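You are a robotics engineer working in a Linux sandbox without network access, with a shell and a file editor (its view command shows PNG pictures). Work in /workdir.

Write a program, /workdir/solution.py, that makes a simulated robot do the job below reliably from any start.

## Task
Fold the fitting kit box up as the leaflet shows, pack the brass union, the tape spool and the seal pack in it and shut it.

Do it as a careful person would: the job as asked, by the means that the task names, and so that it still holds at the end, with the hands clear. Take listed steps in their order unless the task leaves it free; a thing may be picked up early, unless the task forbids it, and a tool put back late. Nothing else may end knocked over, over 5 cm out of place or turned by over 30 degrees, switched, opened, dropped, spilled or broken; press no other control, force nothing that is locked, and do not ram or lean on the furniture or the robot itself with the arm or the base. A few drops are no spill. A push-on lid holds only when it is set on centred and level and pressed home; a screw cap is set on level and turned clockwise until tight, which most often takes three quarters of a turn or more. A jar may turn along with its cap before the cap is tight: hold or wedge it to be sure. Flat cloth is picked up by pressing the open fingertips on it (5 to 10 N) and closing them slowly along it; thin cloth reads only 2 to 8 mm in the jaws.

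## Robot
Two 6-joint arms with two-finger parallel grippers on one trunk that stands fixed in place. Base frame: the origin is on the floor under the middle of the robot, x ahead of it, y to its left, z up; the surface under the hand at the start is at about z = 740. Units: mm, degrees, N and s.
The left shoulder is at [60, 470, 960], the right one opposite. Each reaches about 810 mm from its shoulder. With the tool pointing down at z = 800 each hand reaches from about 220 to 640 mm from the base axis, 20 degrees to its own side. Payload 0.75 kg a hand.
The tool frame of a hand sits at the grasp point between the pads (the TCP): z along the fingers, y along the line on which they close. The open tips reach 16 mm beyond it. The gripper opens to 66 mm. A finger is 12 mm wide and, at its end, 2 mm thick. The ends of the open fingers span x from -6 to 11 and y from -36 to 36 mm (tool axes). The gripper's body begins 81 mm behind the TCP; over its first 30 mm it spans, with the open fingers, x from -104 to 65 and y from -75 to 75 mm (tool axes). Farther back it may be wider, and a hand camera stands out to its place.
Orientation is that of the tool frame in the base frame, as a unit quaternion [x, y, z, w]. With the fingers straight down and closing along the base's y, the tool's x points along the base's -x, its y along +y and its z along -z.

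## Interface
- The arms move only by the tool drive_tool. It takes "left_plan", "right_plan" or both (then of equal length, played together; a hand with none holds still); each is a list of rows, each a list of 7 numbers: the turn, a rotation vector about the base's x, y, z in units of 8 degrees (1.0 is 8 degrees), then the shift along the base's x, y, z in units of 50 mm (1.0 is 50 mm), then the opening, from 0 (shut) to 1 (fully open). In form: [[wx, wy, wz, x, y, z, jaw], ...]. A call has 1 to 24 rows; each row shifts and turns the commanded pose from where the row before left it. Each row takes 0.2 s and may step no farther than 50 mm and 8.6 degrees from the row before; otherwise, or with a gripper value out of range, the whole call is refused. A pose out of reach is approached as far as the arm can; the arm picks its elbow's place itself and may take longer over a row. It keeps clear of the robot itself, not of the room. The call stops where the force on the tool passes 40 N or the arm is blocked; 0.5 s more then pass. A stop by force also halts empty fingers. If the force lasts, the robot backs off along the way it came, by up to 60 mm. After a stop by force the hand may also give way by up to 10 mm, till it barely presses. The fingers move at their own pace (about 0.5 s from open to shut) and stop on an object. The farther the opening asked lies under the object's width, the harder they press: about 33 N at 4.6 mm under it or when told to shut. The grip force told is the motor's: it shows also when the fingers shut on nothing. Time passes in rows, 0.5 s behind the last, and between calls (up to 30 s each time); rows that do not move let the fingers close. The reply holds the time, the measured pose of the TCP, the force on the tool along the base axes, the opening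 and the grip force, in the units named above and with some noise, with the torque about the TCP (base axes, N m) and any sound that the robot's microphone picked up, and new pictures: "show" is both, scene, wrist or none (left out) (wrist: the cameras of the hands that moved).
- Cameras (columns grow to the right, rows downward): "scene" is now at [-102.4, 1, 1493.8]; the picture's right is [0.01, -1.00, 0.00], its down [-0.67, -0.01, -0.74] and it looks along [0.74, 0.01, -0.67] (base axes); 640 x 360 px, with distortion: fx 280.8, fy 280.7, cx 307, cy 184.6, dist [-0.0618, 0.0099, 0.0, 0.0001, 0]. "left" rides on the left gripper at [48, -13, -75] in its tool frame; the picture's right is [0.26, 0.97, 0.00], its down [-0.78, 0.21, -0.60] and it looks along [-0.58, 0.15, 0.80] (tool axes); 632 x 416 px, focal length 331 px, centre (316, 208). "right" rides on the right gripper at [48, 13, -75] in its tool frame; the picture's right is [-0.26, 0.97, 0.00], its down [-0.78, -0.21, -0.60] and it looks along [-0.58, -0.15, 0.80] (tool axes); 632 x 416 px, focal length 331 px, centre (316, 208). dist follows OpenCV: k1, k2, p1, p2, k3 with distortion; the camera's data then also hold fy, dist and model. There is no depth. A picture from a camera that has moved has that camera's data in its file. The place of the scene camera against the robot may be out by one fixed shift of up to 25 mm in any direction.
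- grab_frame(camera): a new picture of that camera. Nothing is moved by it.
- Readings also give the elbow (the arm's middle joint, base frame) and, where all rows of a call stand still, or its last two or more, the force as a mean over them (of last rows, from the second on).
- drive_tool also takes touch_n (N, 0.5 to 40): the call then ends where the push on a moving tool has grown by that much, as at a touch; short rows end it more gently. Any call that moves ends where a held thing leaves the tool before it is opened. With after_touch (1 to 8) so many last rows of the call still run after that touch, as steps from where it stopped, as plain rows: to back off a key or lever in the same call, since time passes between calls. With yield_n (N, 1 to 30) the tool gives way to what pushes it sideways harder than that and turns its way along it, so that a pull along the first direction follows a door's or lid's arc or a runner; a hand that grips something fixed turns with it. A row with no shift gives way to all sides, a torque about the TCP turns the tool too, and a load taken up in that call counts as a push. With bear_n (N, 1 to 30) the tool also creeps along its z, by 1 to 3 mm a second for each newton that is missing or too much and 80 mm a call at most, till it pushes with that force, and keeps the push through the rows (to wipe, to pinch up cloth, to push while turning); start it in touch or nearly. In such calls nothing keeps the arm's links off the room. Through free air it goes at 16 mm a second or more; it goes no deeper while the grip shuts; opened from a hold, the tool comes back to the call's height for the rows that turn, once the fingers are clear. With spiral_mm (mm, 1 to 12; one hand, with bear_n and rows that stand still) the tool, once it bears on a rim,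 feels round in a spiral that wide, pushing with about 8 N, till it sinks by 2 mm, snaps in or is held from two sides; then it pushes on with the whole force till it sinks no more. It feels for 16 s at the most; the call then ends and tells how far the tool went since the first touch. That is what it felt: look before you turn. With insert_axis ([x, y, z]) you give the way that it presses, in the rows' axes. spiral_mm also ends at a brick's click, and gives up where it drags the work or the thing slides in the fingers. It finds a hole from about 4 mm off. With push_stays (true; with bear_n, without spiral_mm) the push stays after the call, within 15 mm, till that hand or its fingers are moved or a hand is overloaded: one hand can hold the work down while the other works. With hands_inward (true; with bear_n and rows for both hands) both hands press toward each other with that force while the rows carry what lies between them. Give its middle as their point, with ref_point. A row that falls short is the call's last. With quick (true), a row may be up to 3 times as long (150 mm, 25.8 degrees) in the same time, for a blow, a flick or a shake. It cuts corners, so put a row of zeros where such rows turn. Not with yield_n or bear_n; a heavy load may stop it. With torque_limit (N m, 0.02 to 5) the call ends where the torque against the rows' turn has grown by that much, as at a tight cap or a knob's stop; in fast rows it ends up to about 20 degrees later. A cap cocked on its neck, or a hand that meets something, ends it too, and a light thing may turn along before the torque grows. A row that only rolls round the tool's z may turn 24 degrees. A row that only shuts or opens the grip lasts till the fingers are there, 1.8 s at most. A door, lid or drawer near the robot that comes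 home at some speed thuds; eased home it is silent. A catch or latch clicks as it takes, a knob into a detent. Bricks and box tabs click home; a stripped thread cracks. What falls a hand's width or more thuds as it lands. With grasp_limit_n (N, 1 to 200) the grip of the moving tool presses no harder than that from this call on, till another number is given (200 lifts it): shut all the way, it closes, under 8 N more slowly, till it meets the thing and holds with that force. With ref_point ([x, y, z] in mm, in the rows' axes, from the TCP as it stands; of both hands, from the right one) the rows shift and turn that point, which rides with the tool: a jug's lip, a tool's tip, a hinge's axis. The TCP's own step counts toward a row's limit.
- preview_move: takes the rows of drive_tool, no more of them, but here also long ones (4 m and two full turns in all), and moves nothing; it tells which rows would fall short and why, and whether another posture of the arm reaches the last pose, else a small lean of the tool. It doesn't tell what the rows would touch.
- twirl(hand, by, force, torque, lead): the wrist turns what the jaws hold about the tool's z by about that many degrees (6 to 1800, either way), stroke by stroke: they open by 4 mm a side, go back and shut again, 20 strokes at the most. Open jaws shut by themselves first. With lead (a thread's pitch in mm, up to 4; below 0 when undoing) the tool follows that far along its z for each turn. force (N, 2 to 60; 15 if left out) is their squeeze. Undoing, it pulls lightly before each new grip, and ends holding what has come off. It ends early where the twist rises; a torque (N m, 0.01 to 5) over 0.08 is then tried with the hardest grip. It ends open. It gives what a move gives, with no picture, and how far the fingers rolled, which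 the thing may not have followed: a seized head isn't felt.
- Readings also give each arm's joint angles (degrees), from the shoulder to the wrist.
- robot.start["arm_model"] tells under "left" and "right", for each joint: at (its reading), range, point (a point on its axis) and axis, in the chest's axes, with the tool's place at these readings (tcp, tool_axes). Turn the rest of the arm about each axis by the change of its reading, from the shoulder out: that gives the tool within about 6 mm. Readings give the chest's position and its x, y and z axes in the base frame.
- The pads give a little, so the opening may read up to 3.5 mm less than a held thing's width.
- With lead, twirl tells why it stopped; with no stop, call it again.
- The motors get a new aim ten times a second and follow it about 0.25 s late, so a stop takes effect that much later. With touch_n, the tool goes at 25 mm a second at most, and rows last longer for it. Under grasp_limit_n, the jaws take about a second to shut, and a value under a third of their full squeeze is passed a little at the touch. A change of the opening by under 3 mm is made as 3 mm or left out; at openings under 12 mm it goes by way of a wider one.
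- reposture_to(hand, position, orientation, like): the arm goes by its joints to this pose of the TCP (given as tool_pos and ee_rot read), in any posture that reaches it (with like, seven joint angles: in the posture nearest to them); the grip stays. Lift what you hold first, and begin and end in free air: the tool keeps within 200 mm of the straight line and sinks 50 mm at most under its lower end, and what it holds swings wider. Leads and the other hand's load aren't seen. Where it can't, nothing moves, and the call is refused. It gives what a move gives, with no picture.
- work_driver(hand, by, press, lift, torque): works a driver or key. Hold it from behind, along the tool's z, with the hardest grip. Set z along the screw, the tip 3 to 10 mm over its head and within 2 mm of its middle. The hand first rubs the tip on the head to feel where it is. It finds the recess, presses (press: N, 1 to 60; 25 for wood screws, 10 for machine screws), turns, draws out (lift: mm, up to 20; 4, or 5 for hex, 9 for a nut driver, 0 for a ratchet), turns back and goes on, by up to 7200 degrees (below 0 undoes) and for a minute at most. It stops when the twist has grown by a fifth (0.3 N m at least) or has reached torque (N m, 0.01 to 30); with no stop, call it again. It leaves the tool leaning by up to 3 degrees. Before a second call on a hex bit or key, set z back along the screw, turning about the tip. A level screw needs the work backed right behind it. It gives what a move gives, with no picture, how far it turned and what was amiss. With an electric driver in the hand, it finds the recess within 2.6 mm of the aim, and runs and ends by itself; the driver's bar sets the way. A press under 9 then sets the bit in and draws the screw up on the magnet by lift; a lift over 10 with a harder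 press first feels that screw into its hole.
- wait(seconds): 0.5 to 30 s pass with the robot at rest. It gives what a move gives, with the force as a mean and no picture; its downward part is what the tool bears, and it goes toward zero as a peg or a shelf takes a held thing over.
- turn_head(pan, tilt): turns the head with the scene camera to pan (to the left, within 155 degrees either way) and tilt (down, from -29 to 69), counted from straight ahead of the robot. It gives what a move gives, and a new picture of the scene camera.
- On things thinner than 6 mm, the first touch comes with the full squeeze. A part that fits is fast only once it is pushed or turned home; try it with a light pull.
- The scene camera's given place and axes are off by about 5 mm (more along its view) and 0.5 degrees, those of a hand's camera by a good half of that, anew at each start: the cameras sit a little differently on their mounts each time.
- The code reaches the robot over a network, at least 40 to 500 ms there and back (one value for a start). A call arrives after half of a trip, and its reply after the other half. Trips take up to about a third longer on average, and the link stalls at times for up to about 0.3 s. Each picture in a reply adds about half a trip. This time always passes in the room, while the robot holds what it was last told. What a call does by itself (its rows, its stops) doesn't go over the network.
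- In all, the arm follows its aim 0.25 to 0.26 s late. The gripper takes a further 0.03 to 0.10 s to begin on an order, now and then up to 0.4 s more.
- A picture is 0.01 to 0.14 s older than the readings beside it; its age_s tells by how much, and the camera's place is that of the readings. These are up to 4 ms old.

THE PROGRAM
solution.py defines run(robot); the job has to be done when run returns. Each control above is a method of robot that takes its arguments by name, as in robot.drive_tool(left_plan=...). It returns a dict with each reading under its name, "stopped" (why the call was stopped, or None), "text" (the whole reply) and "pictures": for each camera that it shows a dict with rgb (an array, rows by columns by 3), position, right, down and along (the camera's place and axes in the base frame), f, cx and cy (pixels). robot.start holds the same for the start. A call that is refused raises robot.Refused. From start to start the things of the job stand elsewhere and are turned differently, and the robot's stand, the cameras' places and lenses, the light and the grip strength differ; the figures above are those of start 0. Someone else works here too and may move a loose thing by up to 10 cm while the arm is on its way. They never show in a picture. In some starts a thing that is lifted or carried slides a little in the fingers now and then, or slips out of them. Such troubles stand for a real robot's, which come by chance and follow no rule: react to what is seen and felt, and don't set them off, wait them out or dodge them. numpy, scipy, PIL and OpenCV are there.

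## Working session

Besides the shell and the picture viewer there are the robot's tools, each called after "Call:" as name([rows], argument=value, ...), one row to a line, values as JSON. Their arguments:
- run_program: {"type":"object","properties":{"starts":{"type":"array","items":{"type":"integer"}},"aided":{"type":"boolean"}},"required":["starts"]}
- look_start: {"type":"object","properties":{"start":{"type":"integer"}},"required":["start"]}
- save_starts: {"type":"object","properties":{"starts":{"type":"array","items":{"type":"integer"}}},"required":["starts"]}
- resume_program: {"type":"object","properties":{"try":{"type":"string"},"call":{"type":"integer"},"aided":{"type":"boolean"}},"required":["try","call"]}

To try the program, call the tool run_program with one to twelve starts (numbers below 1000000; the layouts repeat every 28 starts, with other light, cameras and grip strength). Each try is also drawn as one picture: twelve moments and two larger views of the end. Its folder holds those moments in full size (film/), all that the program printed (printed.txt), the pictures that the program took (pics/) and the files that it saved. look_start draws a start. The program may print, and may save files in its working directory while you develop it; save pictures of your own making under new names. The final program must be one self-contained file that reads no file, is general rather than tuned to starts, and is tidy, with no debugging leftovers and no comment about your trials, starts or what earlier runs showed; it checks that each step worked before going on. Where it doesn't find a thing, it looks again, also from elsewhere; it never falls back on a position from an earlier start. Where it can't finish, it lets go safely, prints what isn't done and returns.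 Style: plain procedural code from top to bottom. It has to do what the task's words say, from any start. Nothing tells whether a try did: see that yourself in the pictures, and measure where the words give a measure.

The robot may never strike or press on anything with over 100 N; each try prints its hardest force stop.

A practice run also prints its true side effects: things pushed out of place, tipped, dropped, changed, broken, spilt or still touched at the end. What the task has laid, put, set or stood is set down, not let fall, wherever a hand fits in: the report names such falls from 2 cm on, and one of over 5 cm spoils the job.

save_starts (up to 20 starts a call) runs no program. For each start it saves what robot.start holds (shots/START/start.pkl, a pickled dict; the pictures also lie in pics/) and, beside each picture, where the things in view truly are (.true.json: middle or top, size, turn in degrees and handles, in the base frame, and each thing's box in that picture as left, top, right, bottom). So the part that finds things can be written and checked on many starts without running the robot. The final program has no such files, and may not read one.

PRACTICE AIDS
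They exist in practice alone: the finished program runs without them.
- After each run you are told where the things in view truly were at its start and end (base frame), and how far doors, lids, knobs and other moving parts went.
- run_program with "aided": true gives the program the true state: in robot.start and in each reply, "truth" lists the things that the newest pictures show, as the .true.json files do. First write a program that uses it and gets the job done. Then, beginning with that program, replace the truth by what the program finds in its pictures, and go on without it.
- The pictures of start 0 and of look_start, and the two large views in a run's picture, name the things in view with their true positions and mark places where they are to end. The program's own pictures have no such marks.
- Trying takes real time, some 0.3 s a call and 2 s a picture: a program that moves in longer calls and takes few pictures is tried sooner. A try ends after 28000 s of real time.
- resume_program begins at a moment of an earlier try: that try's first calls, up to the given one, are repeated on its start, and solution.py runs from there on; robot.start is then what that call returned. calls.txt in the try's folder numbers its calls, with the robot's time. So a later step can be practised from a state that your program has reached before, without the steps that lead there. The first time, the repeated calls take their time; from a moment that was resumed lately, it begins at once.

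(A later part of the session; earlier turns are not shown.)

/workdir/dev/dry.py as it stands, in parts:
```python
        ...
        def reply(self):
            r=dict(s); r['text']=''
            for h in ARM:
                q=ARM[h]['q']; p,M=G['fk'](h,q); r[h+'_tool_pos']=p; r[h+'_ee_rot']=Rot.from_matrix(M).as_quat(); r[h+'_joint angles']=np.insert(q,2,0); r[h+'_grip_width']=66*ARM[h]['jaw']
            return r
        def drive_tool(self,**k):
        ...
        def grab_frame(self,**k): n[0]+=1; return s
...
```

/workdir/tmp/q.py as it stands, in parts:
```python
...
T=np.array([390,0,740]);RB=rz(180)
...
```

View /workdir/tmp/m.png

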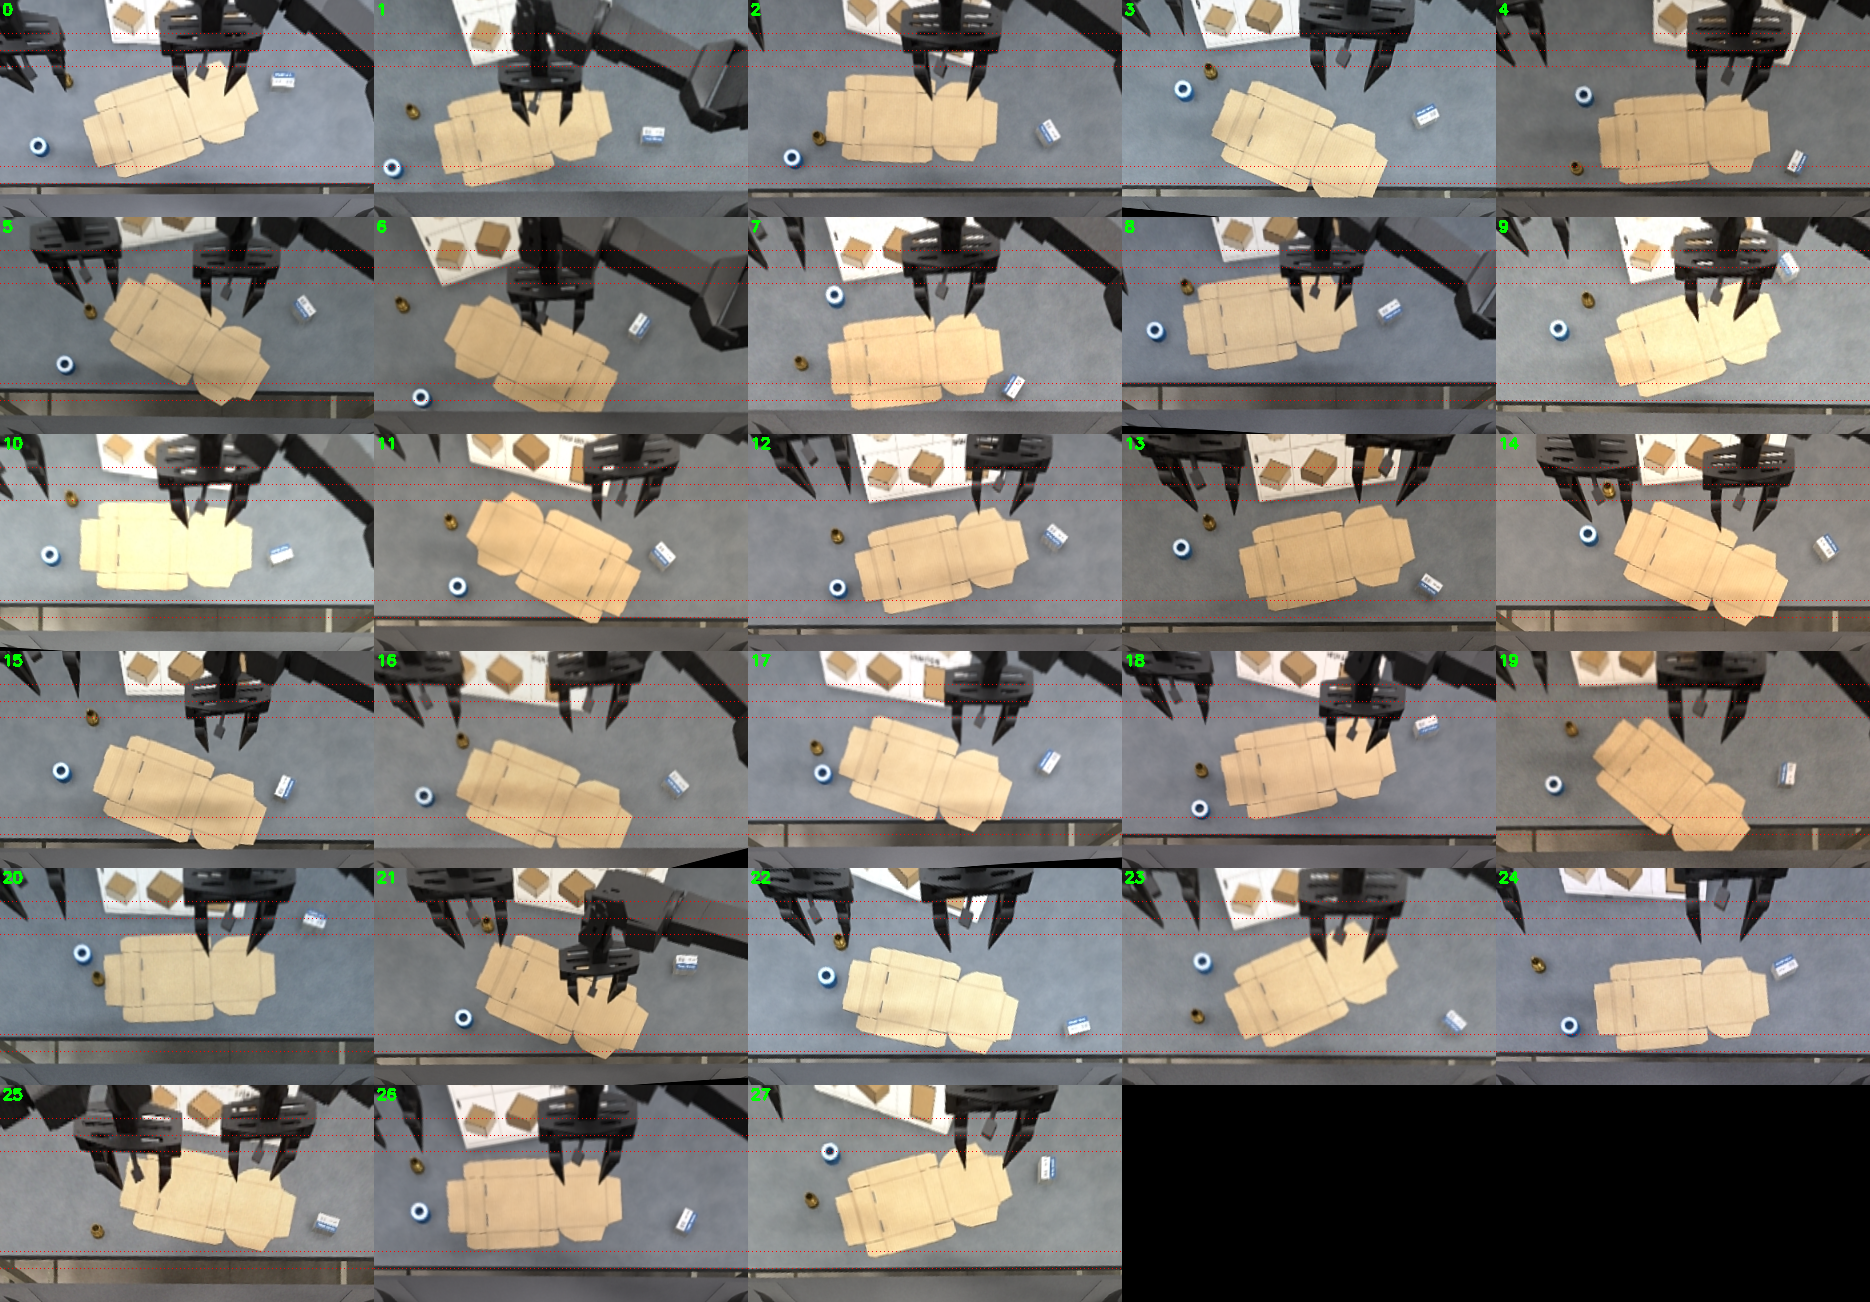

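```bash
mkdir -p /workdir/src && cd /workdir && cat > src/a_arm.py <<'P'
"""Fold the fitting kit box, pack the three parts in it and shut it.

Lengths are in mm, angles in degrees, forces in N.  The box frame has its origin on the table
under the middle of the floor, y toward the lid and z up.  The left hand works at the front
wall and the right hand at the lid; if the blank lies the other way round, all readings and
commands are mirrored.
"""
import re

import cv2
import numpy as np
from scipy.ndimage import map_coordinates
from scipy.spatial.transform import Rotation

X, Y, Z = np.eye(3)
TABLE = 740.0
SIDE = {'left': 1, 'right': -1}
OTHER = {'left': 'right', 'right': 'left'}

LINK = {}   # the robot, its last reply and whether all is mirrored
ARM = {}    # for each hand: readings, present aim and rows not yet sent
FRAME = {}  # the frame on the table in which moves are given
EST = {}    # estimate of the box and of the errors of arms and cameras, with its covariance


# ---------------------------------------------------------------- geometry of the arms

UPPER_ARM, ELBOW_KINK, FOREARM, HAND = np.hypot(300, 60), np.degrees(np.arctan2(60, 300)), 300.0, 199.7
JOINT_RANGE = np.array([[-173, 173], [-102, 68], [4, 176], [-173, 173], [-103, 124], [-173, 173]])
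JOINT_FRICTION = np.array([.17, .68, .45, .12, .15, .28])  # lag behind the command, degrees
JOINT_SAG = np.array([0, .15, .16, .75, .3, 0])            # degrees for each N m of weight
JOINT_STIFFNESS = np.array([78, 220, 230, 52, 88, 20.0])   # N m for each radian


def cos_sin(angle):
    return np.cos(np.radians(angle)), np.sin(np.radians(angle))


def rx(angle):
    c, s = cos_sin(angle)
    return np.array([[1, 0, 0], [0, c, -s], [0, s, c]])


def ry(angle):
    c, s = cos_sin(angle)
    return np.array([[c, 0, s], [0, 1, 0], [-s, 0, c]])


def rz(angle):
    c, s = cos_sin(angle)
    return np.array([[c, -s, 0], [s, c, 0], [0, 0, 1]])


def turn_by(vector):
    return Rotation.from_rotvec(vector, degrees=True).as_matrix()


def turn_between(start, end):
    return Rotation.from_matrix(end @ start.T).as_rotvec(degrees=True)


def wrap(angle):
    return (angle + 180) % 360 - 180


def heading(vector):
    return np.degrees(np.arctan2(vector[1], vector[0]))


def tool(azimuth, tilt, roll):
    """Tool axes with the fingers tilted from straight down toward the azimuth."""
    return rz(azimuth) @ ry(-tilt) @ np.diag([-1.0, 1, -1]) @ rz(roll)


def shoulder(hand):
    return np.array([60, 470 * SIDE[hand], 960.0])


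def chain(hand, q):
    """Place and axes of the tool, and a point on each joint's axis with its direction."""
    s = SIDE[hand]
    base = rz(-s * q[0])
    upper = base @ ry(q[1])
    fore = upper @ ry(q[2])
    rolled = fore @ rz(-s * q[3])
    axes = rolled @ ry(q[4]) @ rz(-s * q[5])
    elbow = shoulder(hand) + upper @ [60, 0, 300]
    wrist = elbow + fore[:, 2] * FOREARM
    points = np.array([shoulder(hand)] * 2 + [elbow] * 2 + [wrist] * 2)
    directions = np.array([-s * Z, base[:, 1], base[:, 1], -s * fore[:, 2], rolled[:, 1], -s * axes[:, 2]])
    return wrist + axes[:, 2] * HAND, axes, points, directions


def tool_pose(hand, q):
    return chain(hand, q)[:2]


def joints_for(hand, place, axes, near=None):
    """Joint angles for a tool pose, or None where the arm is too short."""
    s = SIDE[hand]
    wrist = place - axes[:, 2] * HAND - shoulder(hand)
    span = np.linalg.norm(wrist)
    if not 20 < span < UPPER_ARM + FOREARM - .01:
        return None
    lift = np.degrees(np.arctan2(np.hypot(*wrist[:2]), wrist[2])
                      - np.arccos((UPPER_ARM ** 2 + span ** 2 - FOREARM ** 2) / (2 * UPPER_ARM * span))) - ELBOW_KINK
    bend = 180 + ELBOW_KINK - np.degrees(np.arccos((UPPER_ARM ** 2 + FOREARM ** 2 - span ** 2) / (2 * UPPER_ARM * FOREARM)))
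    rest = (rz(heading(wrist)) @ ry(lift + bend)).T @ axes
    twist, roll = -s * heading(rest[:, 2]), -s * heading([-rest[2, 0], rest[2, 1]])
    pitch = np.degrees(np.arccos(np.clip(rest[2, 2], -1, 1)))
    plain = np.array([-s * heading(wrist), lift, bend, twist, pitch, roll])
    flipped = np.r_[plain[:3], wrap(twist + 180), -pitch, wrap(roll + 180)]
    return plain if near is None else min(plain, flipped, key=lambda q: abs(q - near).sum())


def joint_torques(hand, q, point, force):
    """Torques in N m of a force at a point of the tool."""
    _, _, points, directions = chain(hand, q)
    return (np.cross(point - points, force) * directions).sum(1) / 1000


def unloaded(hand, q):
    """The joint command under which the arm's own weight leaves it at q."""
    _, axes, points, _ = chain(hand, q)
    weight = np.zeros(6)
    for kg, centre, joints in ((.8, .32 * points[1] + .68 * points[2], 2), (.75, .45 * points[2] + .55 * points[4], 3),
                               (.85, points[4] + axes @ [-8, 0, 85], 6)):
        weight[:joints] += joint_torques(hand, q, centre, -9.81 * kg * Z)[:joints]
    return q - JOINT_SAG * weight
P
cat > src/b_move.py <<'P'


# ---------------------------------------------------------------- moving

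PAD_END = (5, 0, 16)  # between the ends of the fingers, in tool axes; y counts for the full opening


def real_name(camera):
    return OTHER.get(camera, camera) if LINK['mirror'][1, 1] < 0 else camera


def read(reply):
    mirror = LINK['mirror']
    LINK['reply'] = reply
    for hand in SIDE:
        name = real_name(hand)
        coarse = np.delete(reply[name + '_joint angles'], 2)
        axes = mirror @ Rotation.from_quat(reply[name + '_ee_rot']).as_matrix() @ mirror
        q = joints_for(hand, mirror @ reply[name + '_tool_pos'], axes, coarse)
        ARM[hand].update(read=coarse if q is None else q, width=reply[name + '_grip_width'])


def aim_at_present(hand):
    arm = ARM[hand]
    arm.update(aim=arm['read'], sent=tool_pose(hand, unloaded(hand, arm['read'])), force=np.zeros(3),
               slack=np.zeros(6), rows=[])


def connect(robot, reply, mirrored):
    LINK.update(robot=robot, mirror=np.diag([1.0, -1 if mirrored else 1, 1]))
    for hand in SIDE:
        ARM[hand] = dict(jaw=1.0, grip=1.0, tip=np.array(PAD_END, float))
    read(reply)
    for hand in SIDE:
        aim_at_present(hand)
    work_at(0, 0, 0)


def work_at(x, y, yaw):
    FRAME.update(origin=np.array([x, y, TABLE]), axes=rz(yaw))


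def joint_error(hand):
    return EST['state'][JOINTS[hand]]


def tip_pose(hand, which='read'):
    """Place of the hand's working tip and its tool axes in the frame, as read or as aimed."""
    arm = ARM[hand]
    place, axes = tool_pose(hand, arm[which] + joint_error(hand))
    place = place + axes @ (arm['tip'] * [1, arm['jaw'], 1])
    return FRAME['axes'].T @ (place - FRAME['origin']), FRAME['axes'].T @ axes


def tip_at(hand, which='read'):
    return tip_pose(hand, which)[0]


def solve(hand, place, axes, tip=PAD_END, near=None):
    """Joint readings that put the tip at a pose in the frame, or None."""
    axes = FRAME['axes'] @ axes
    q = joints_for(hand, FRAME['origin'] + FRAME['axes'] @ place - axes @ tip, axes, near)
    if q is None:
        return None
    q = q - joint_error(hand)
    return q if (q > JOINT_RANGE[:, 0]).all() and (q < JOINT_RANGE[:, 1]).all() else None


def add_row(hand, q, jaw, force):
    """Queue the command under which the soft arm comes to q and pushes with the force."""
    arm = ARM[hand]
    arm['slack'] = np.clip(arm['slack'] + 4 * (q - arm['aim']), -JOINT_FRICTION, JOINT_FRICTION)
    place, axes = tool_pose(hand, q)
    load = joint_torques(hand, q, place + axes @ (arm['tip'] * [1, jaw, 1]), force)
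    arm.update(aim=q, jaw=jaw, force=force)
    arm['rows'].append((*tool_pose(hand, unloaded(hand, q) + arm['slack'] + np.degrees(load / JOINT_STIFFNESS)), jaw))


def line(hand, place=None, axes=None, jaw=None, force=None, tip=None, mm=30, deg=6, rows=1):
    """Queue a straight move of the tip, at most mm and deg a row; what is left out stays."""
    arm = ARM[hand]
    if tip is not None:
        arm['tip'] = np.array(tip, float)
    (place0, axes0), jaw0, force0 = tip_pose(hand, 'aim'), arm['jaw'], arm['force']
    shift = np.zeros(3) if place is None else place - place0
    turn = np.zeros(3) if axes is None else turn_between(axes0, axes)
    jaw = jaw0 if jaw is None else jaw
    force = force0 if force is None else FRAME['axes'] @ force
    count = int(np.ceil(max(np.linalg.norm(shift) / mm, np.linalg.norm(turn) / deg, rows)))
    for t in np.arange(1, count + 1) / count:
        opening = jaw0 + (jaw - jaw0) * t
        q = solve(hand, place0 + shift * t, turn_by(turn * t) @ axes0, arm['tip'] * [1, opening, 1], arm['aim'])
        if q is None or abs(q - arm['aim']).max() > 60:
            raise RuntimeError(f'the {real_name(hand)} hand cannot reach its work')
        add_row(hand, q, opening, force0 + (force - force0) * t)


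def swing(hand, place, axes, jaw, tip=PAD_END):
    """Queue a move through free air, joint by joint."""
    arm = ARM[hand]
    arm['tip'] = np.array(tip, float)
    start, end = arm['aim'], solve(hand, np.array(place, float), axes, arm['tip'] * [1, jaw, 1])
    if end is None:
        raise RuntimeError(f'the {real_name(hand)} hand cannot reach its work')
    poses = [tool_pose(hand, q) for q in np.linspace(start, end, 11)]
    count = 1 + int(max(max(np.linalg.norm(b[0] - a[0]) / 4, np.linalg.norm(turn_between(a[1], b[1])) / .8)
                        for a, b in zip(poses, poses[1:])))
    for q in np.linspace(start, end, count + 1)[1:]:
        add_row(hand, q, jaw, np.zeros(3))


def next_plans(aims, first):
    """The plans of one call from the first aim on, and the number of the aim behind each row."""
    mirror = LINK['mirror']
    plans, numbers = {hand: [] for hand in aims}, []
    for number in range(first, max(map(len, aims.values()))):
        steps = {hand: (turn_between(ARM[hand]['sent'][1], aim[number][1]), aim[number][0] - ARM[hand]['sent'][0])
                 for hand, aim in aims.items()}
        parts = 1 + int(max(max(np.linalg.norm(turn) / 8.5, np.linalg.norm(shift) / 49.5) for turn, shift in steps.values()))
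        if numbers and len(numbers) + parts > 24:
            break
        for hand, (turn, shift) in steps.items():
            row = np.r_[mirror[1, 1] * mirror @ turn / 8 / parts, mirror @ shift / 50 / parts, aims[hand][number][2]]
            plans[hand] += [row.tolist()] * parts
            ARM[hand].update(sent=aims[hand][number][:2], grip=aims[hand][number][2])
        numbers += [number] * parts
    return {real_name(hand) + '_plan': plan for hand, plan in plans.items()}, numbers


def go(settle=0, **options):
    """Play the queued rows of both hands together.  Returns the text of the replies."""
    count = max(len(arm['rows']) for arm in ARM.values()) + settle
    moving = [hand for hand in SIDE if ARM[hand]['rows']]
    aims = {}
    for hand, arm in ARM.items():
        rows = arm['rows'] or [(*arm['sent'], arm['grip'])]
        aims[hand], arm['rows'] = rows + rows[-1:] * (count - len(rows)), []
    done, text = 0, ''
    while done < count:
        plans, numbers = next_plans({hand: aims[hand] for hand in moving}, done)
        read(LINK['robot'].drive_tool(**plans, **options))
        done, stop = numbers[-1] + 1, LINK['reply']['stopped']
        text += LINK['reply']['text']
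        if stop and 'left the tool' in stop:
            # Card that slips on in the jaws ends the call and lets both hands go slack: take up the rows again.
            row = re.search(r'row (\d+)', stop)
            done = min(numbers[min(int(row[1]), len(numbers)) - 1] + 1 if row else done, count - 1)
            moving = list(SIDE)
            for hand, arm in ARM.items():
                arm['sent'] = tool_pose(hand, unloaded(hand, arm['read']))
        elif stop:
            for hand in SIDE:
                aim_at_present(hand)
            raise RuntimeError(stop)
    return text


def wait(seconds):
    read(LINK['robot'].wait(seconds=seconds))
P
cat > src/c_see.py <<'P'


# ---------------------------------------------------------------- the box as panels on hinges

def whole(half):
    return half + [(-x, y) for x, y in half[::-1]]


def make_panels():
    """For each panel: its parent, a point on its hinge, the way it lies from there, its outline when flat."""
    panels = {
        'floor': (None, None, None, whole([(81.5, -81.5), (81.5, 81.5)])),
        'front': ('floor', (0, -81.5), -Y, whole([(83, -132.5), (83, -81.5)])),
        'top': ('front', (0, -132.5), -Y, whole([(78.7, -139.3), (79, -132.5)])),
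        'inner': ('top', (0, -139.3), -Y, whole([(27.3, -188.4), (29.3, -191.4), (60.4, -191.4), (62.4, -188.4),
                                                 (75.8, -188.4), (78.7, -139.3)])),
        'back': ('floor', (0, 81.5), Y, whole([(81.6, 81.5), (81.6, 132.5)])),
        'lid': ('back', (0, 132.5), Y, whole([(77.8, 132.5), (77.8, 285.5)])),
        'flap': ('lid', (0, 285.5), Y, whole([(72.4, 285.5), (60.6, 329)]))}
    for m in (1, -1):
        panels['side', m] = ('floor', (m * 81.5, 0), m * X,
                             [(m * x, y) for x, y in ((81.5, -78.8), (132.5, -78.8), (132.5, 78.8), (81.5, 78.8))])
        panels['wing', m] = ('lid', (m * 77, 0), m * X,
                             [(m * x, y) for x, y in ((77, 139), (87.3, 141.2), (99.4, 151.3), (110.6, 167.6),
                                                      (120.1, 186.3), (120.1, 262.7), (77, 279.8))])
        for e, end in ((-1, 138.1), (1, 136.6)):
            panels['ear', m, e] = (('side', m), (0, e * 78.1), e * Y,
                                   [(m * x, e * y) for x, y in ((85, 78.1), (130.7, 78.1), (130.7, end - 20.2),
                                                                (120.6, end), (85, end))])
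    return panels


def make_rim():
    """Points along the edges of the panels: panel's number, place, outward direction."""
    rim = []
    for number, (_, _, _, outline) in enumerate(PANELS.values()):
        corners = np.c_[outline, np.full(len(outline), 1.5)]
        sense = np.sign(cv2.contourArea(np.float32(outline), True))
        for a, b in zip(corners, np.roll(corners, -1, 0)):
            length = np.linalg.norm(b - a)
            rim += [(number, a + (b - a) * t, sense * np.cross(b - a, Z) / length)
                    for t in np.linspace(0, 1, int(length / 6) + 2)[1:-1]]
    return [np.array(column) for column in zip(*rim)]


PANELS = make_panels()
RIM_PANEL, RIM_POINT, RIM_OUT = make_rim()

# The state holds the box's x, y and yaw, its hinge angles, and the errors of joints and cameras (shift, turn).
POSE = slice(0, 3)
HINGE = {name: 2 + number for number, name in enumerate(PANELS) if number}
JOINTS = {'left': slice(17, 23), 'right': slice(23, 29)}
MOUNT = {'left': slice(29, 35), 'right': slice(35, 41), 'scene': slice(41, 47)}
JITTER = slice(47, 54)  # errors of a single picture: shift, turn, and how far its blur widens the card


def start_estimate():
    spread = np.r_[50, 50, 20, [.3] * 14, [.5, .7, .7, 1, 1, 4] * 2, [3, 3, 3, .4, .4, .4] * 2,
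                   12, 12, 12, .5, .5, .5, [1] * 7]
    EST.update(state=np.zeros(len(spread)), cover=np.diag(spread ** 2))


def assume(where, value, spread):
    """Start afresh for some entries of the state."""
    index = np.atleast_1d(np.arange(len(EST['state']))[where])
    EST['state'][index] = value
    EST['cover'][index] = 0
    EST['cover'][:, index] = 0
    EST['cover'][index, index] = np.square(spread)


def angle(name):
    return EST['state'][HINGE[name]]


def panel_frames(state):
    """Turns and shifts that take each panel from the flat blank to where it is."""
    frames = {'floor': (rz(state[2]), np.array([state[0], state[1], TABLE]))}
    for name, index in HINGE.items():
        parent, point, out, _ = PANELS[name]
        turn = rx(out[1] * state[index]) if out[1] else ry(-out[0] * state[index])
        axes, origin = frames[parent]
        point = np.array([*point, 1.5])
        frames[name] = (axes @ turn, origin + axes @ (point - turn @ point))
    return [np.array(column) for column in zip(*frames.values())]


# ---------------------------------------------------------------- pictures

GRID_MM = 3
GRID = np.dstack(np.meshgrid(np.arange(120, 800, GRID_MM), np.arange(-660, 661, GRID_MM), TABLE, indexing='ij'))
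FINGER = np.array([(x, y, 20) for x in (-4, 14) for y in (30, 39)] + [(x, y, -52) for x in (-22, 39) for y in (32, 60)])


def given_camera(picture):
    mirror = LINK['mirror']
    return mirror @ picture['position'], mirror @ np.array([picture['right'], picture['down'], picture['along']]).T


def note_mounts(start):
    """Where the hand cameras sit on their tools."""
    mirror = LINK['mirror']
    for hand in SIDE:
        name = real_name(hand)
        axes = mirror @ Rotation.from_quat(start[name + '_ee_rot']).as_matrix() @ mirror
        eye, view = given_camera(start['pictures'][name])
        ARM[hand]['mount'] = (axes.T @ (eye - mirror @ start[name + '_tool_pos']), axes.T @ view)


def camera_pose(shot, state):
    camera, jitter = shot['camera'], state[JITTER]
    fault = state[MOUNT[camera]]
    eye, view = shot['eye'] + fault[:3], turn_by(fault[3:]) @ shot['view']
    if camera in SIDE:
        place, axes = tool_pose(camera, shot['joints'] + state[JOINTS[camera]])
        eye, view = place + axes @ eye, axes @ view
    return eye + jitter[:3], turn_by(jitter[3:6]) @ view


def project(shot, eye, view, points):
    seen = (points - eye) @ view
    flat = np.clip(seen[..., :2] / np.maximum(seen[..., 2:], 5), -2, 2)
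    square = (flat ** 2).sum(-1, keepdims=True)
    return flat * (1 + shot['dist'][0] * square + shot['dist'][1] * square ** 2) * shot['f'] + shot['centre']


def sample(image, pixels, outside=0):
    return map_coordinates(image, [pixels[..., 1], pixels[..., 0]], order=1, cval=outside)


def top_view(shot, image, height=0):
    """An image of the shot laid out on the grid, as if all in it were that high over the table."""
    pixels = project(shot, *camera_pose(shot, EST['state']), GRID + height * Z).astype(np.float32)
    return cv2.remap(image, pixels[..., 0], pixels[..., 1], cv2.INTER_LINEAR)


def develop(camera, picture):
    """A picture with its camera, its colours as shares of the table's, and where it shows card."""
    eye, view = given_camera(picture)
    shot = dict(camera=camera, eye=eye, view=view, f=picture['f'], dist=picture.get('dist') or (0, 0),
                centre=np.array([picture['cx'], picture['cy']]) - .5)
    rgb = cv2.GaussianBlur(picture['rgb'].astype(np.float32), (0, 0), .7)
    clear = np.ones(rgb.shape[:2], np.float32)
    if camera in SIDE:
        shot['eye'], shot['view'] = ARM[camera]['mount']
        axes = view @ shot['view'].T
        shot['joints'] = joints_for(camera, eye - axes @ shot['eye'], axes, ARM[camera]['read'])
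        for side in (1, -1):
            corners = project(shot, shot['eye'], shot['view'], FINGER * [1, side, 1])
            cv2.fillConvexPoly(clear, cv2.convexHull(corners.astype(np.int32)), 0)
    assume(JITTER, 0, [.7] * 3 + [.15 if camera in SIDE else .03] * 3 + [.4])
    colours = top_view(shot, rgb * clear[..., None])[(GRID[..., 0] > 310) & (GRID[..., 0] < 700)]
    colours = colours[(colours.min(1) > 50) & (colours[:, 0] < 1.17 * colours[:, 2])]
    shot['rgb'] = rgb = rgb / (np.median(colours, 0) if len(colours) > 100 else 128)
    shot['warm'], light = rgb[..., 0] - rgb[..., 2], rgb.mean(2)
    card = shot['warm'] > np.maximum(.17 * light, .12)
    shot['card'] = clear * np.where(card, 1, np.where(light < .5, 0, -1)).astype(np.float32)
    shot['clear'] = clear
    return shot


def shoot(camera):
    name = real_name(camera)
    return develop(camera, LINK['robot'].grab_frame(camera=name)['pictures'][name])


def draw_box(shot, state):
    """The pixels that the box covers."""
    eye, view = camera_pose(shot, state)
    mask = np.zeros(shot['card'].shape, np.float32)
    for (_, _, _, outline), axes, origin in zip(PANELS.values(), *panel_frames(state)):
        corners = np.array([(x, y, z) for x, y in outline for z in (0, 3)]) @ axes.T + origin
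        hull = cv2.convexHull((16 * project(shot, eye, view, corners)).astype(np.int32))
        cv2.fillConvexPoly(mask, hull, 1, shift=4)
    return mask


def rim_pixels(shot, state, chosen, points):
    turns, shifts = panel_frames(state)
    panel = RIM_PANEL[chosen]
    return project(shot, *camera_pose(shot, state), np.einsum('nij,nj->ni', turns[panel], points) + shifts[panel])


def outline(shot, state):
    """Rim points on the box's outline in the shot: which, their places, outward normals and pixels for each mm."""
    turns, shifts = panel_frames(state)
    turns, shifts = turns[RIM_PANEL], shifts[RIM_PANEL]
    to_eye = camera_pose(shot, state)[0] - shifts - np.einsum('nij,nj->ni', turns, RIM_POINT)
    distance = np.linalg.norm(to_eye, axis=1)
    facing = (to_eye * turns[:, :, 2]).sum(1) / distance
    points = RIM_POINT + 1.5 * np.sign(facing)[:, None] * Z
    pixels, along, out = (rim_pixels(shot, state, slice(None), points + d) for d in (0, np.cross(RIM_OUT, Z), RIM_OUT))
    normals = (along - pixels)[:, ::-1] * [1, -1]
    normals *= (np.sign(((out - pixels) * normals).sum(1)) / (np.linalg.norm(normals, axis=1) + 1e-9))[:, None]
    scale = shot['f'] / distance
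    beyond = pixels + normals * (3 * scale + 1.5)[:, None]
    chosen = (abs(facing) > .15) & (sample(draw_box(shot, state), beyond, 1) < .1) & (sample(shot['clear'], pixels) > .9)
    return chosen, points[chosen], normals[chosen], scale[chosen]


def fit_box(shot):
    """Fit the estimate to the card's outline in the shot.  Returns the share of the outline that agrees."""
    prior, cover = EST['state'], EST['cover']
    state, knowledge, steps = prior.copy(), np.linalg.inv(cover), np.linspace(-1, 1, 41)
    for narrowing in (1, .8, .55, .35, .2, .1, .05, 0, 0):
        chosen, points, normals, scale = outline(shot, state)
        if chosen.sum() < 30:
            return 0

        def across(guess):
            return (rim_pixels(shot, guess, chosen, points) * normals).sum(1) + guess[-1]

        expected = across(state)
        slopes = np.array([across(state + step) - expected for step in .01 * np.eye(len(state))]).T / .01
        reach = np.clip(2.5 * narrowing * np.sqrt(((slopes @ cover) * slopes).sum(1)), 2.5, 60)
        offsets = reach[:, None] * steps
        pixels = rim_pixels(shot, state, chosen, points)[:, None]
        half = np.maximum(reach / 20, .8)[:, None]

        def profile(image, shift):
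            return sample(shot[image], pixels + normals[:, None] * (offsets + state[-1] + shift)[..., None])

        inside, beyond = profile('card', -half - 1), profile('card', half + 3 * scale[:, None] + 1)
        drop = (profile('warm', -half) - profile('warm', half)) * (inside > .5) * (beyond < -.5) * (1 - .4 * steps ** 2)
        miss, found = offsets[np.arange(len(drop)), drop.argmax(1)], drop.max(1) > .07
        tolerance, change = np.maximum(reach / 4, .6), np.zeros(len(state))
        for _ in range(4):
            weight = .3 * found / (tolerance ** 2 + (miss - slopes @ change) ** 2)
            gained = knowledge + slopes.T @ (slopes * weight[:, None])
            change = np.linalg.solve(gained, slopes.T @ (weight * miss) + knowledge @ (prior - state))
        state = state + change
    in_view = (inside[:, 20] != 0) & (beyond[:, 20] != 0)
    share = (found & (abs(miss) < 1.2) & in_view).sum() / max(in_view.sum(), 30)
    if share > .5:
        EST.update(state=state, cover=np.linalg.inv(gained))
    return share


def search_box(shot, yaws):
    """Find the box anywhere on the table, as it is folded now, by matching its shape."""
    evidence, best = top_view(shot, shot['card']), (-np.inf,)
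    for yaw in yaws:
        state = np.r_[420, 0, yaw, EST['state'][3:]]
        shape = top_view(shot, draw_box(shot, state))
        left, top, width, height = cv2.boundingRect(np.uint8(shape > .5))
        scores = cv2.matchTemplate(np.pad(evidence, 50), shape[top:top + height, left:left + width], cv2.TM_CCORR)
        _, score, _, (column, row) = cv2.minMaxLoc(scores)
        best = max(best, (score, 420 + GRID_MM * (row - 50 - top), GRID_MM * (column - 50 - left), yaw))
    assume(POSE, best[1:], [12, 12, 3])
P
cat > tmp/t1.py <<'P'
import pickle,json,sys,time
exec(''.join(open(f'src/{n}.py').read() for n in ('a_arm','b_move','c_see')))
np.set_printoptions(linewidth=200,suppress=True,precision=1)
for s in range(28):
    st=pickle.load(open(f'shots/{s}/start.pkl','rb')); T={x['name']:x for x in json.load(open(f'shots/{s}/pics/000_scene.true.json'))['things']}
    start_estimate(); connect(None,st,False); note_mounts(st); t=time.time()
    shot=develop('scene',st['pictures']['scene']); search_box(shot,range(0,360,4)); a=EST['state'][:3].copy(); t1=time.time(); sh=fit_box(shot)
    b=T['fitting kit box']; tr=np.r_[b['centre'][:2],b['yaw']%360]
    print(s,a-tr,EST['state'][:3]-tr,round(sh,2),EST['state'][MOUNT['scene']],EST['state'][-1].round(2),round(t1-t,1),round(time.time()-t1,1))
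P
python3 tmp/t1.py
```

```text
Traceback (most recent call last):
  File "/workdir/tmp/t1.py", line 7, in <module>
    shot=develop('scene',st['pictures']['scene']); search_box(shot,range(0,360,4)); a=EST['state'][:3].copy(); t1=time.time(); sh=fit_box(shot)
  File "<string>", line 428, in develop
ValueError: The truth value of an array with more than one element is ambiguous. Use a.any() or a.all()
```

```bash
cd /workdir && sed -i "s/dist=picture.get('dist') or (0, 0)/dist=picture.get('dist', (0, 0))/" src/c_see.py && python3 tmp/t1.py
```

```text
0 [-1. -7. -2.] [ 2.6 -6.1 -0.4] 0.96 [-3.6 -0.9 12.   0.1  0.  -0. ] 0.01 1.5 0.1
1 [3. 8. 0.] [3.2 8.  0.7] 0.97 [-0.2 -0.   5.8 -0.   0.1 -0. ] 0.17 1.2 0.1
2 [-15.  -4.  -1.] [-9.8 -2.8  0.4] 0.97 [-5.2 -1.2 10.9  0.2 -0.2 -0. ] -0.05 1.1 0.2
3 [-7.  3. -2.] [-6.4  2.8 -0.7] 0.85 [-0.6  0.2  2.2 -0.1 -0.  -0. ] 0.03 1.1 0.1
4 [-14.  -5.   0.] [-8.3 -3.8 -0. ] 0.98 [-5.7 -1.2 16.4  0.  -0.1 -0. ] -0.03 1.3 0.1
5 [-25. -13.  -2.] [-14.8 -10.9  -0.8] 0.84 [-10.2  -2.1  18.7   0.3  -0.3  -0.1] -0.08 1.1 0.1
6 [-4. -2.  1.] [-3.5 -1.  -0.2] 0.83 [-0.5 -1.   4.9  0.1 -0.1  0. ] 0.02 1.6 0.3
7 [-7. -6.  2.] [-4.2 -5.8  0.2] 1.0 [-2.8 -0.2  9.3  0.1  0.2  0.1] 0.13 1.6 0.3
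8 [ 2. -1.  0.] [ 6.3  0.5 -0.1] 0.97 [-4.3 -1.5 18.3  0.1  0.2  0. ] 0.08 1.6 0.3
9 [-9.  5. -2.] [-6.7  2.7 -0.9] 0.97 [-2.3  2.3 10.3 -0.3  0.1  0. ] 0.23 2.2 0.3
10 [-12. -12.   1.] [ -8.8 -10.3  -0.3] 0.98 [-3.2 -1.7 10.6  0.2  0.1  0. ] 0.27 1.8 0.3
11 [-1.  0. -2.] [-0.3 -1.1  0. ] 0.96 [-0.7  1.1  5.6 -0.   0.3 -0. ] 0.13 1.8 0.3
12 [-25.  -3.  -1.] [-18.   -2.8  -0.1] 0.98 [-7.  -0.2 16.6 -0.1 -0.2 -0. ] -0.1 1.6 0.1
13 [-17.  -3.   0.] [-12.6  -4.1  -0. ] 1.0 [-4.4  1.1  9.8 -0.  -0.1  0. ] -0.04 1.8 0.3
14 [-18.   9.  -1.] [-12.7   9.1  -0.2] 0.79 [-5.3 -0.1  7.9 -0.1 -0.2 -0. ] -0.06 1.8 0.3
15 [-17. -11.   0.] [-10.3  -9.1  -0.4] 0.9 [-6.7 -1.9 15.1  0.1 -0.1  0. ] -0.0 1.5 0.2
16 [-6. -2.  1.] [-5.4 -1.7 -0.3] 0.86 [-0.6 -0.3  4.8  0.1  0.   0. ] 0.12 1.1 0.2
17 [-12.  -9.  -2.] [-3.4 -5.2 -0. ] 0.89 [-8.6 -3.8 19.5  0.3  0.  -0.1] 0.07 1.1 0.2
18 [-2.  5.  2.] [1.8 3.9 0.2] 0.98 [-3.8  1.1 11.8 -0.2  0.   0.1] 0.03 1.4 0.2
19 [-29.  -2.   0.] [-19.6   1.1   0.6] 0.72 [-9.4 -3.1 16.4  0.1 -0.2 -0. ] -0.15 1.4 0.2
20 [-10.   6.   2.] [-3.9  4.9  0.3] 0.94 [-6.1  1.1 15.3 -0.1 -0.   0.1] 0.07 1.3 0.2
21 [-9.  1. -1.] [-3.9  1.5 -0.2] 0.9 [-5.1 -0.5 14.9 -0.   0.  -0. ] -0.08 1.3 0.2
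22 [-10.   7.   0.] [-6.5  6.2  0.1] 0.99 [-3.5  0.8 10.7 -0.1  0.   0. ] 0.01 1.6 0.2
23 [-14.  12.   0.] [-9.4  9.3  0. ] 0.97 [-4.6  2.7 10.8 -0.4 -0.   0.1] 0.13 1.3 0.2
24 [-2.  0. -1.] [-0.7 -0.8  0.2] 0.99 [-1.3  0.8  8.2 -0.2  0.  -0. ] 0.11 1.3 0.2
25 [-14.  -7.   0.] [-11.3  -7.8   0.2] 0.96 [-2.7  0.8  8.4 -0.   0.   0. ] 0.05 1.3 0.2
26 [ 5. -2.  1.] [ 5.3 -1.9 -0.3] 0.97 [-0.3 -0.1  4.2 -0.1  0.1  0. ] 0.15 1.4 0.2
27 [ 2. -7.  1.] [ 3.7 -5.5  0.4] 0.99 [-1.7 -1.5  9.   0.2  0.2 -0. ] 0.11 1.4 0.2
```

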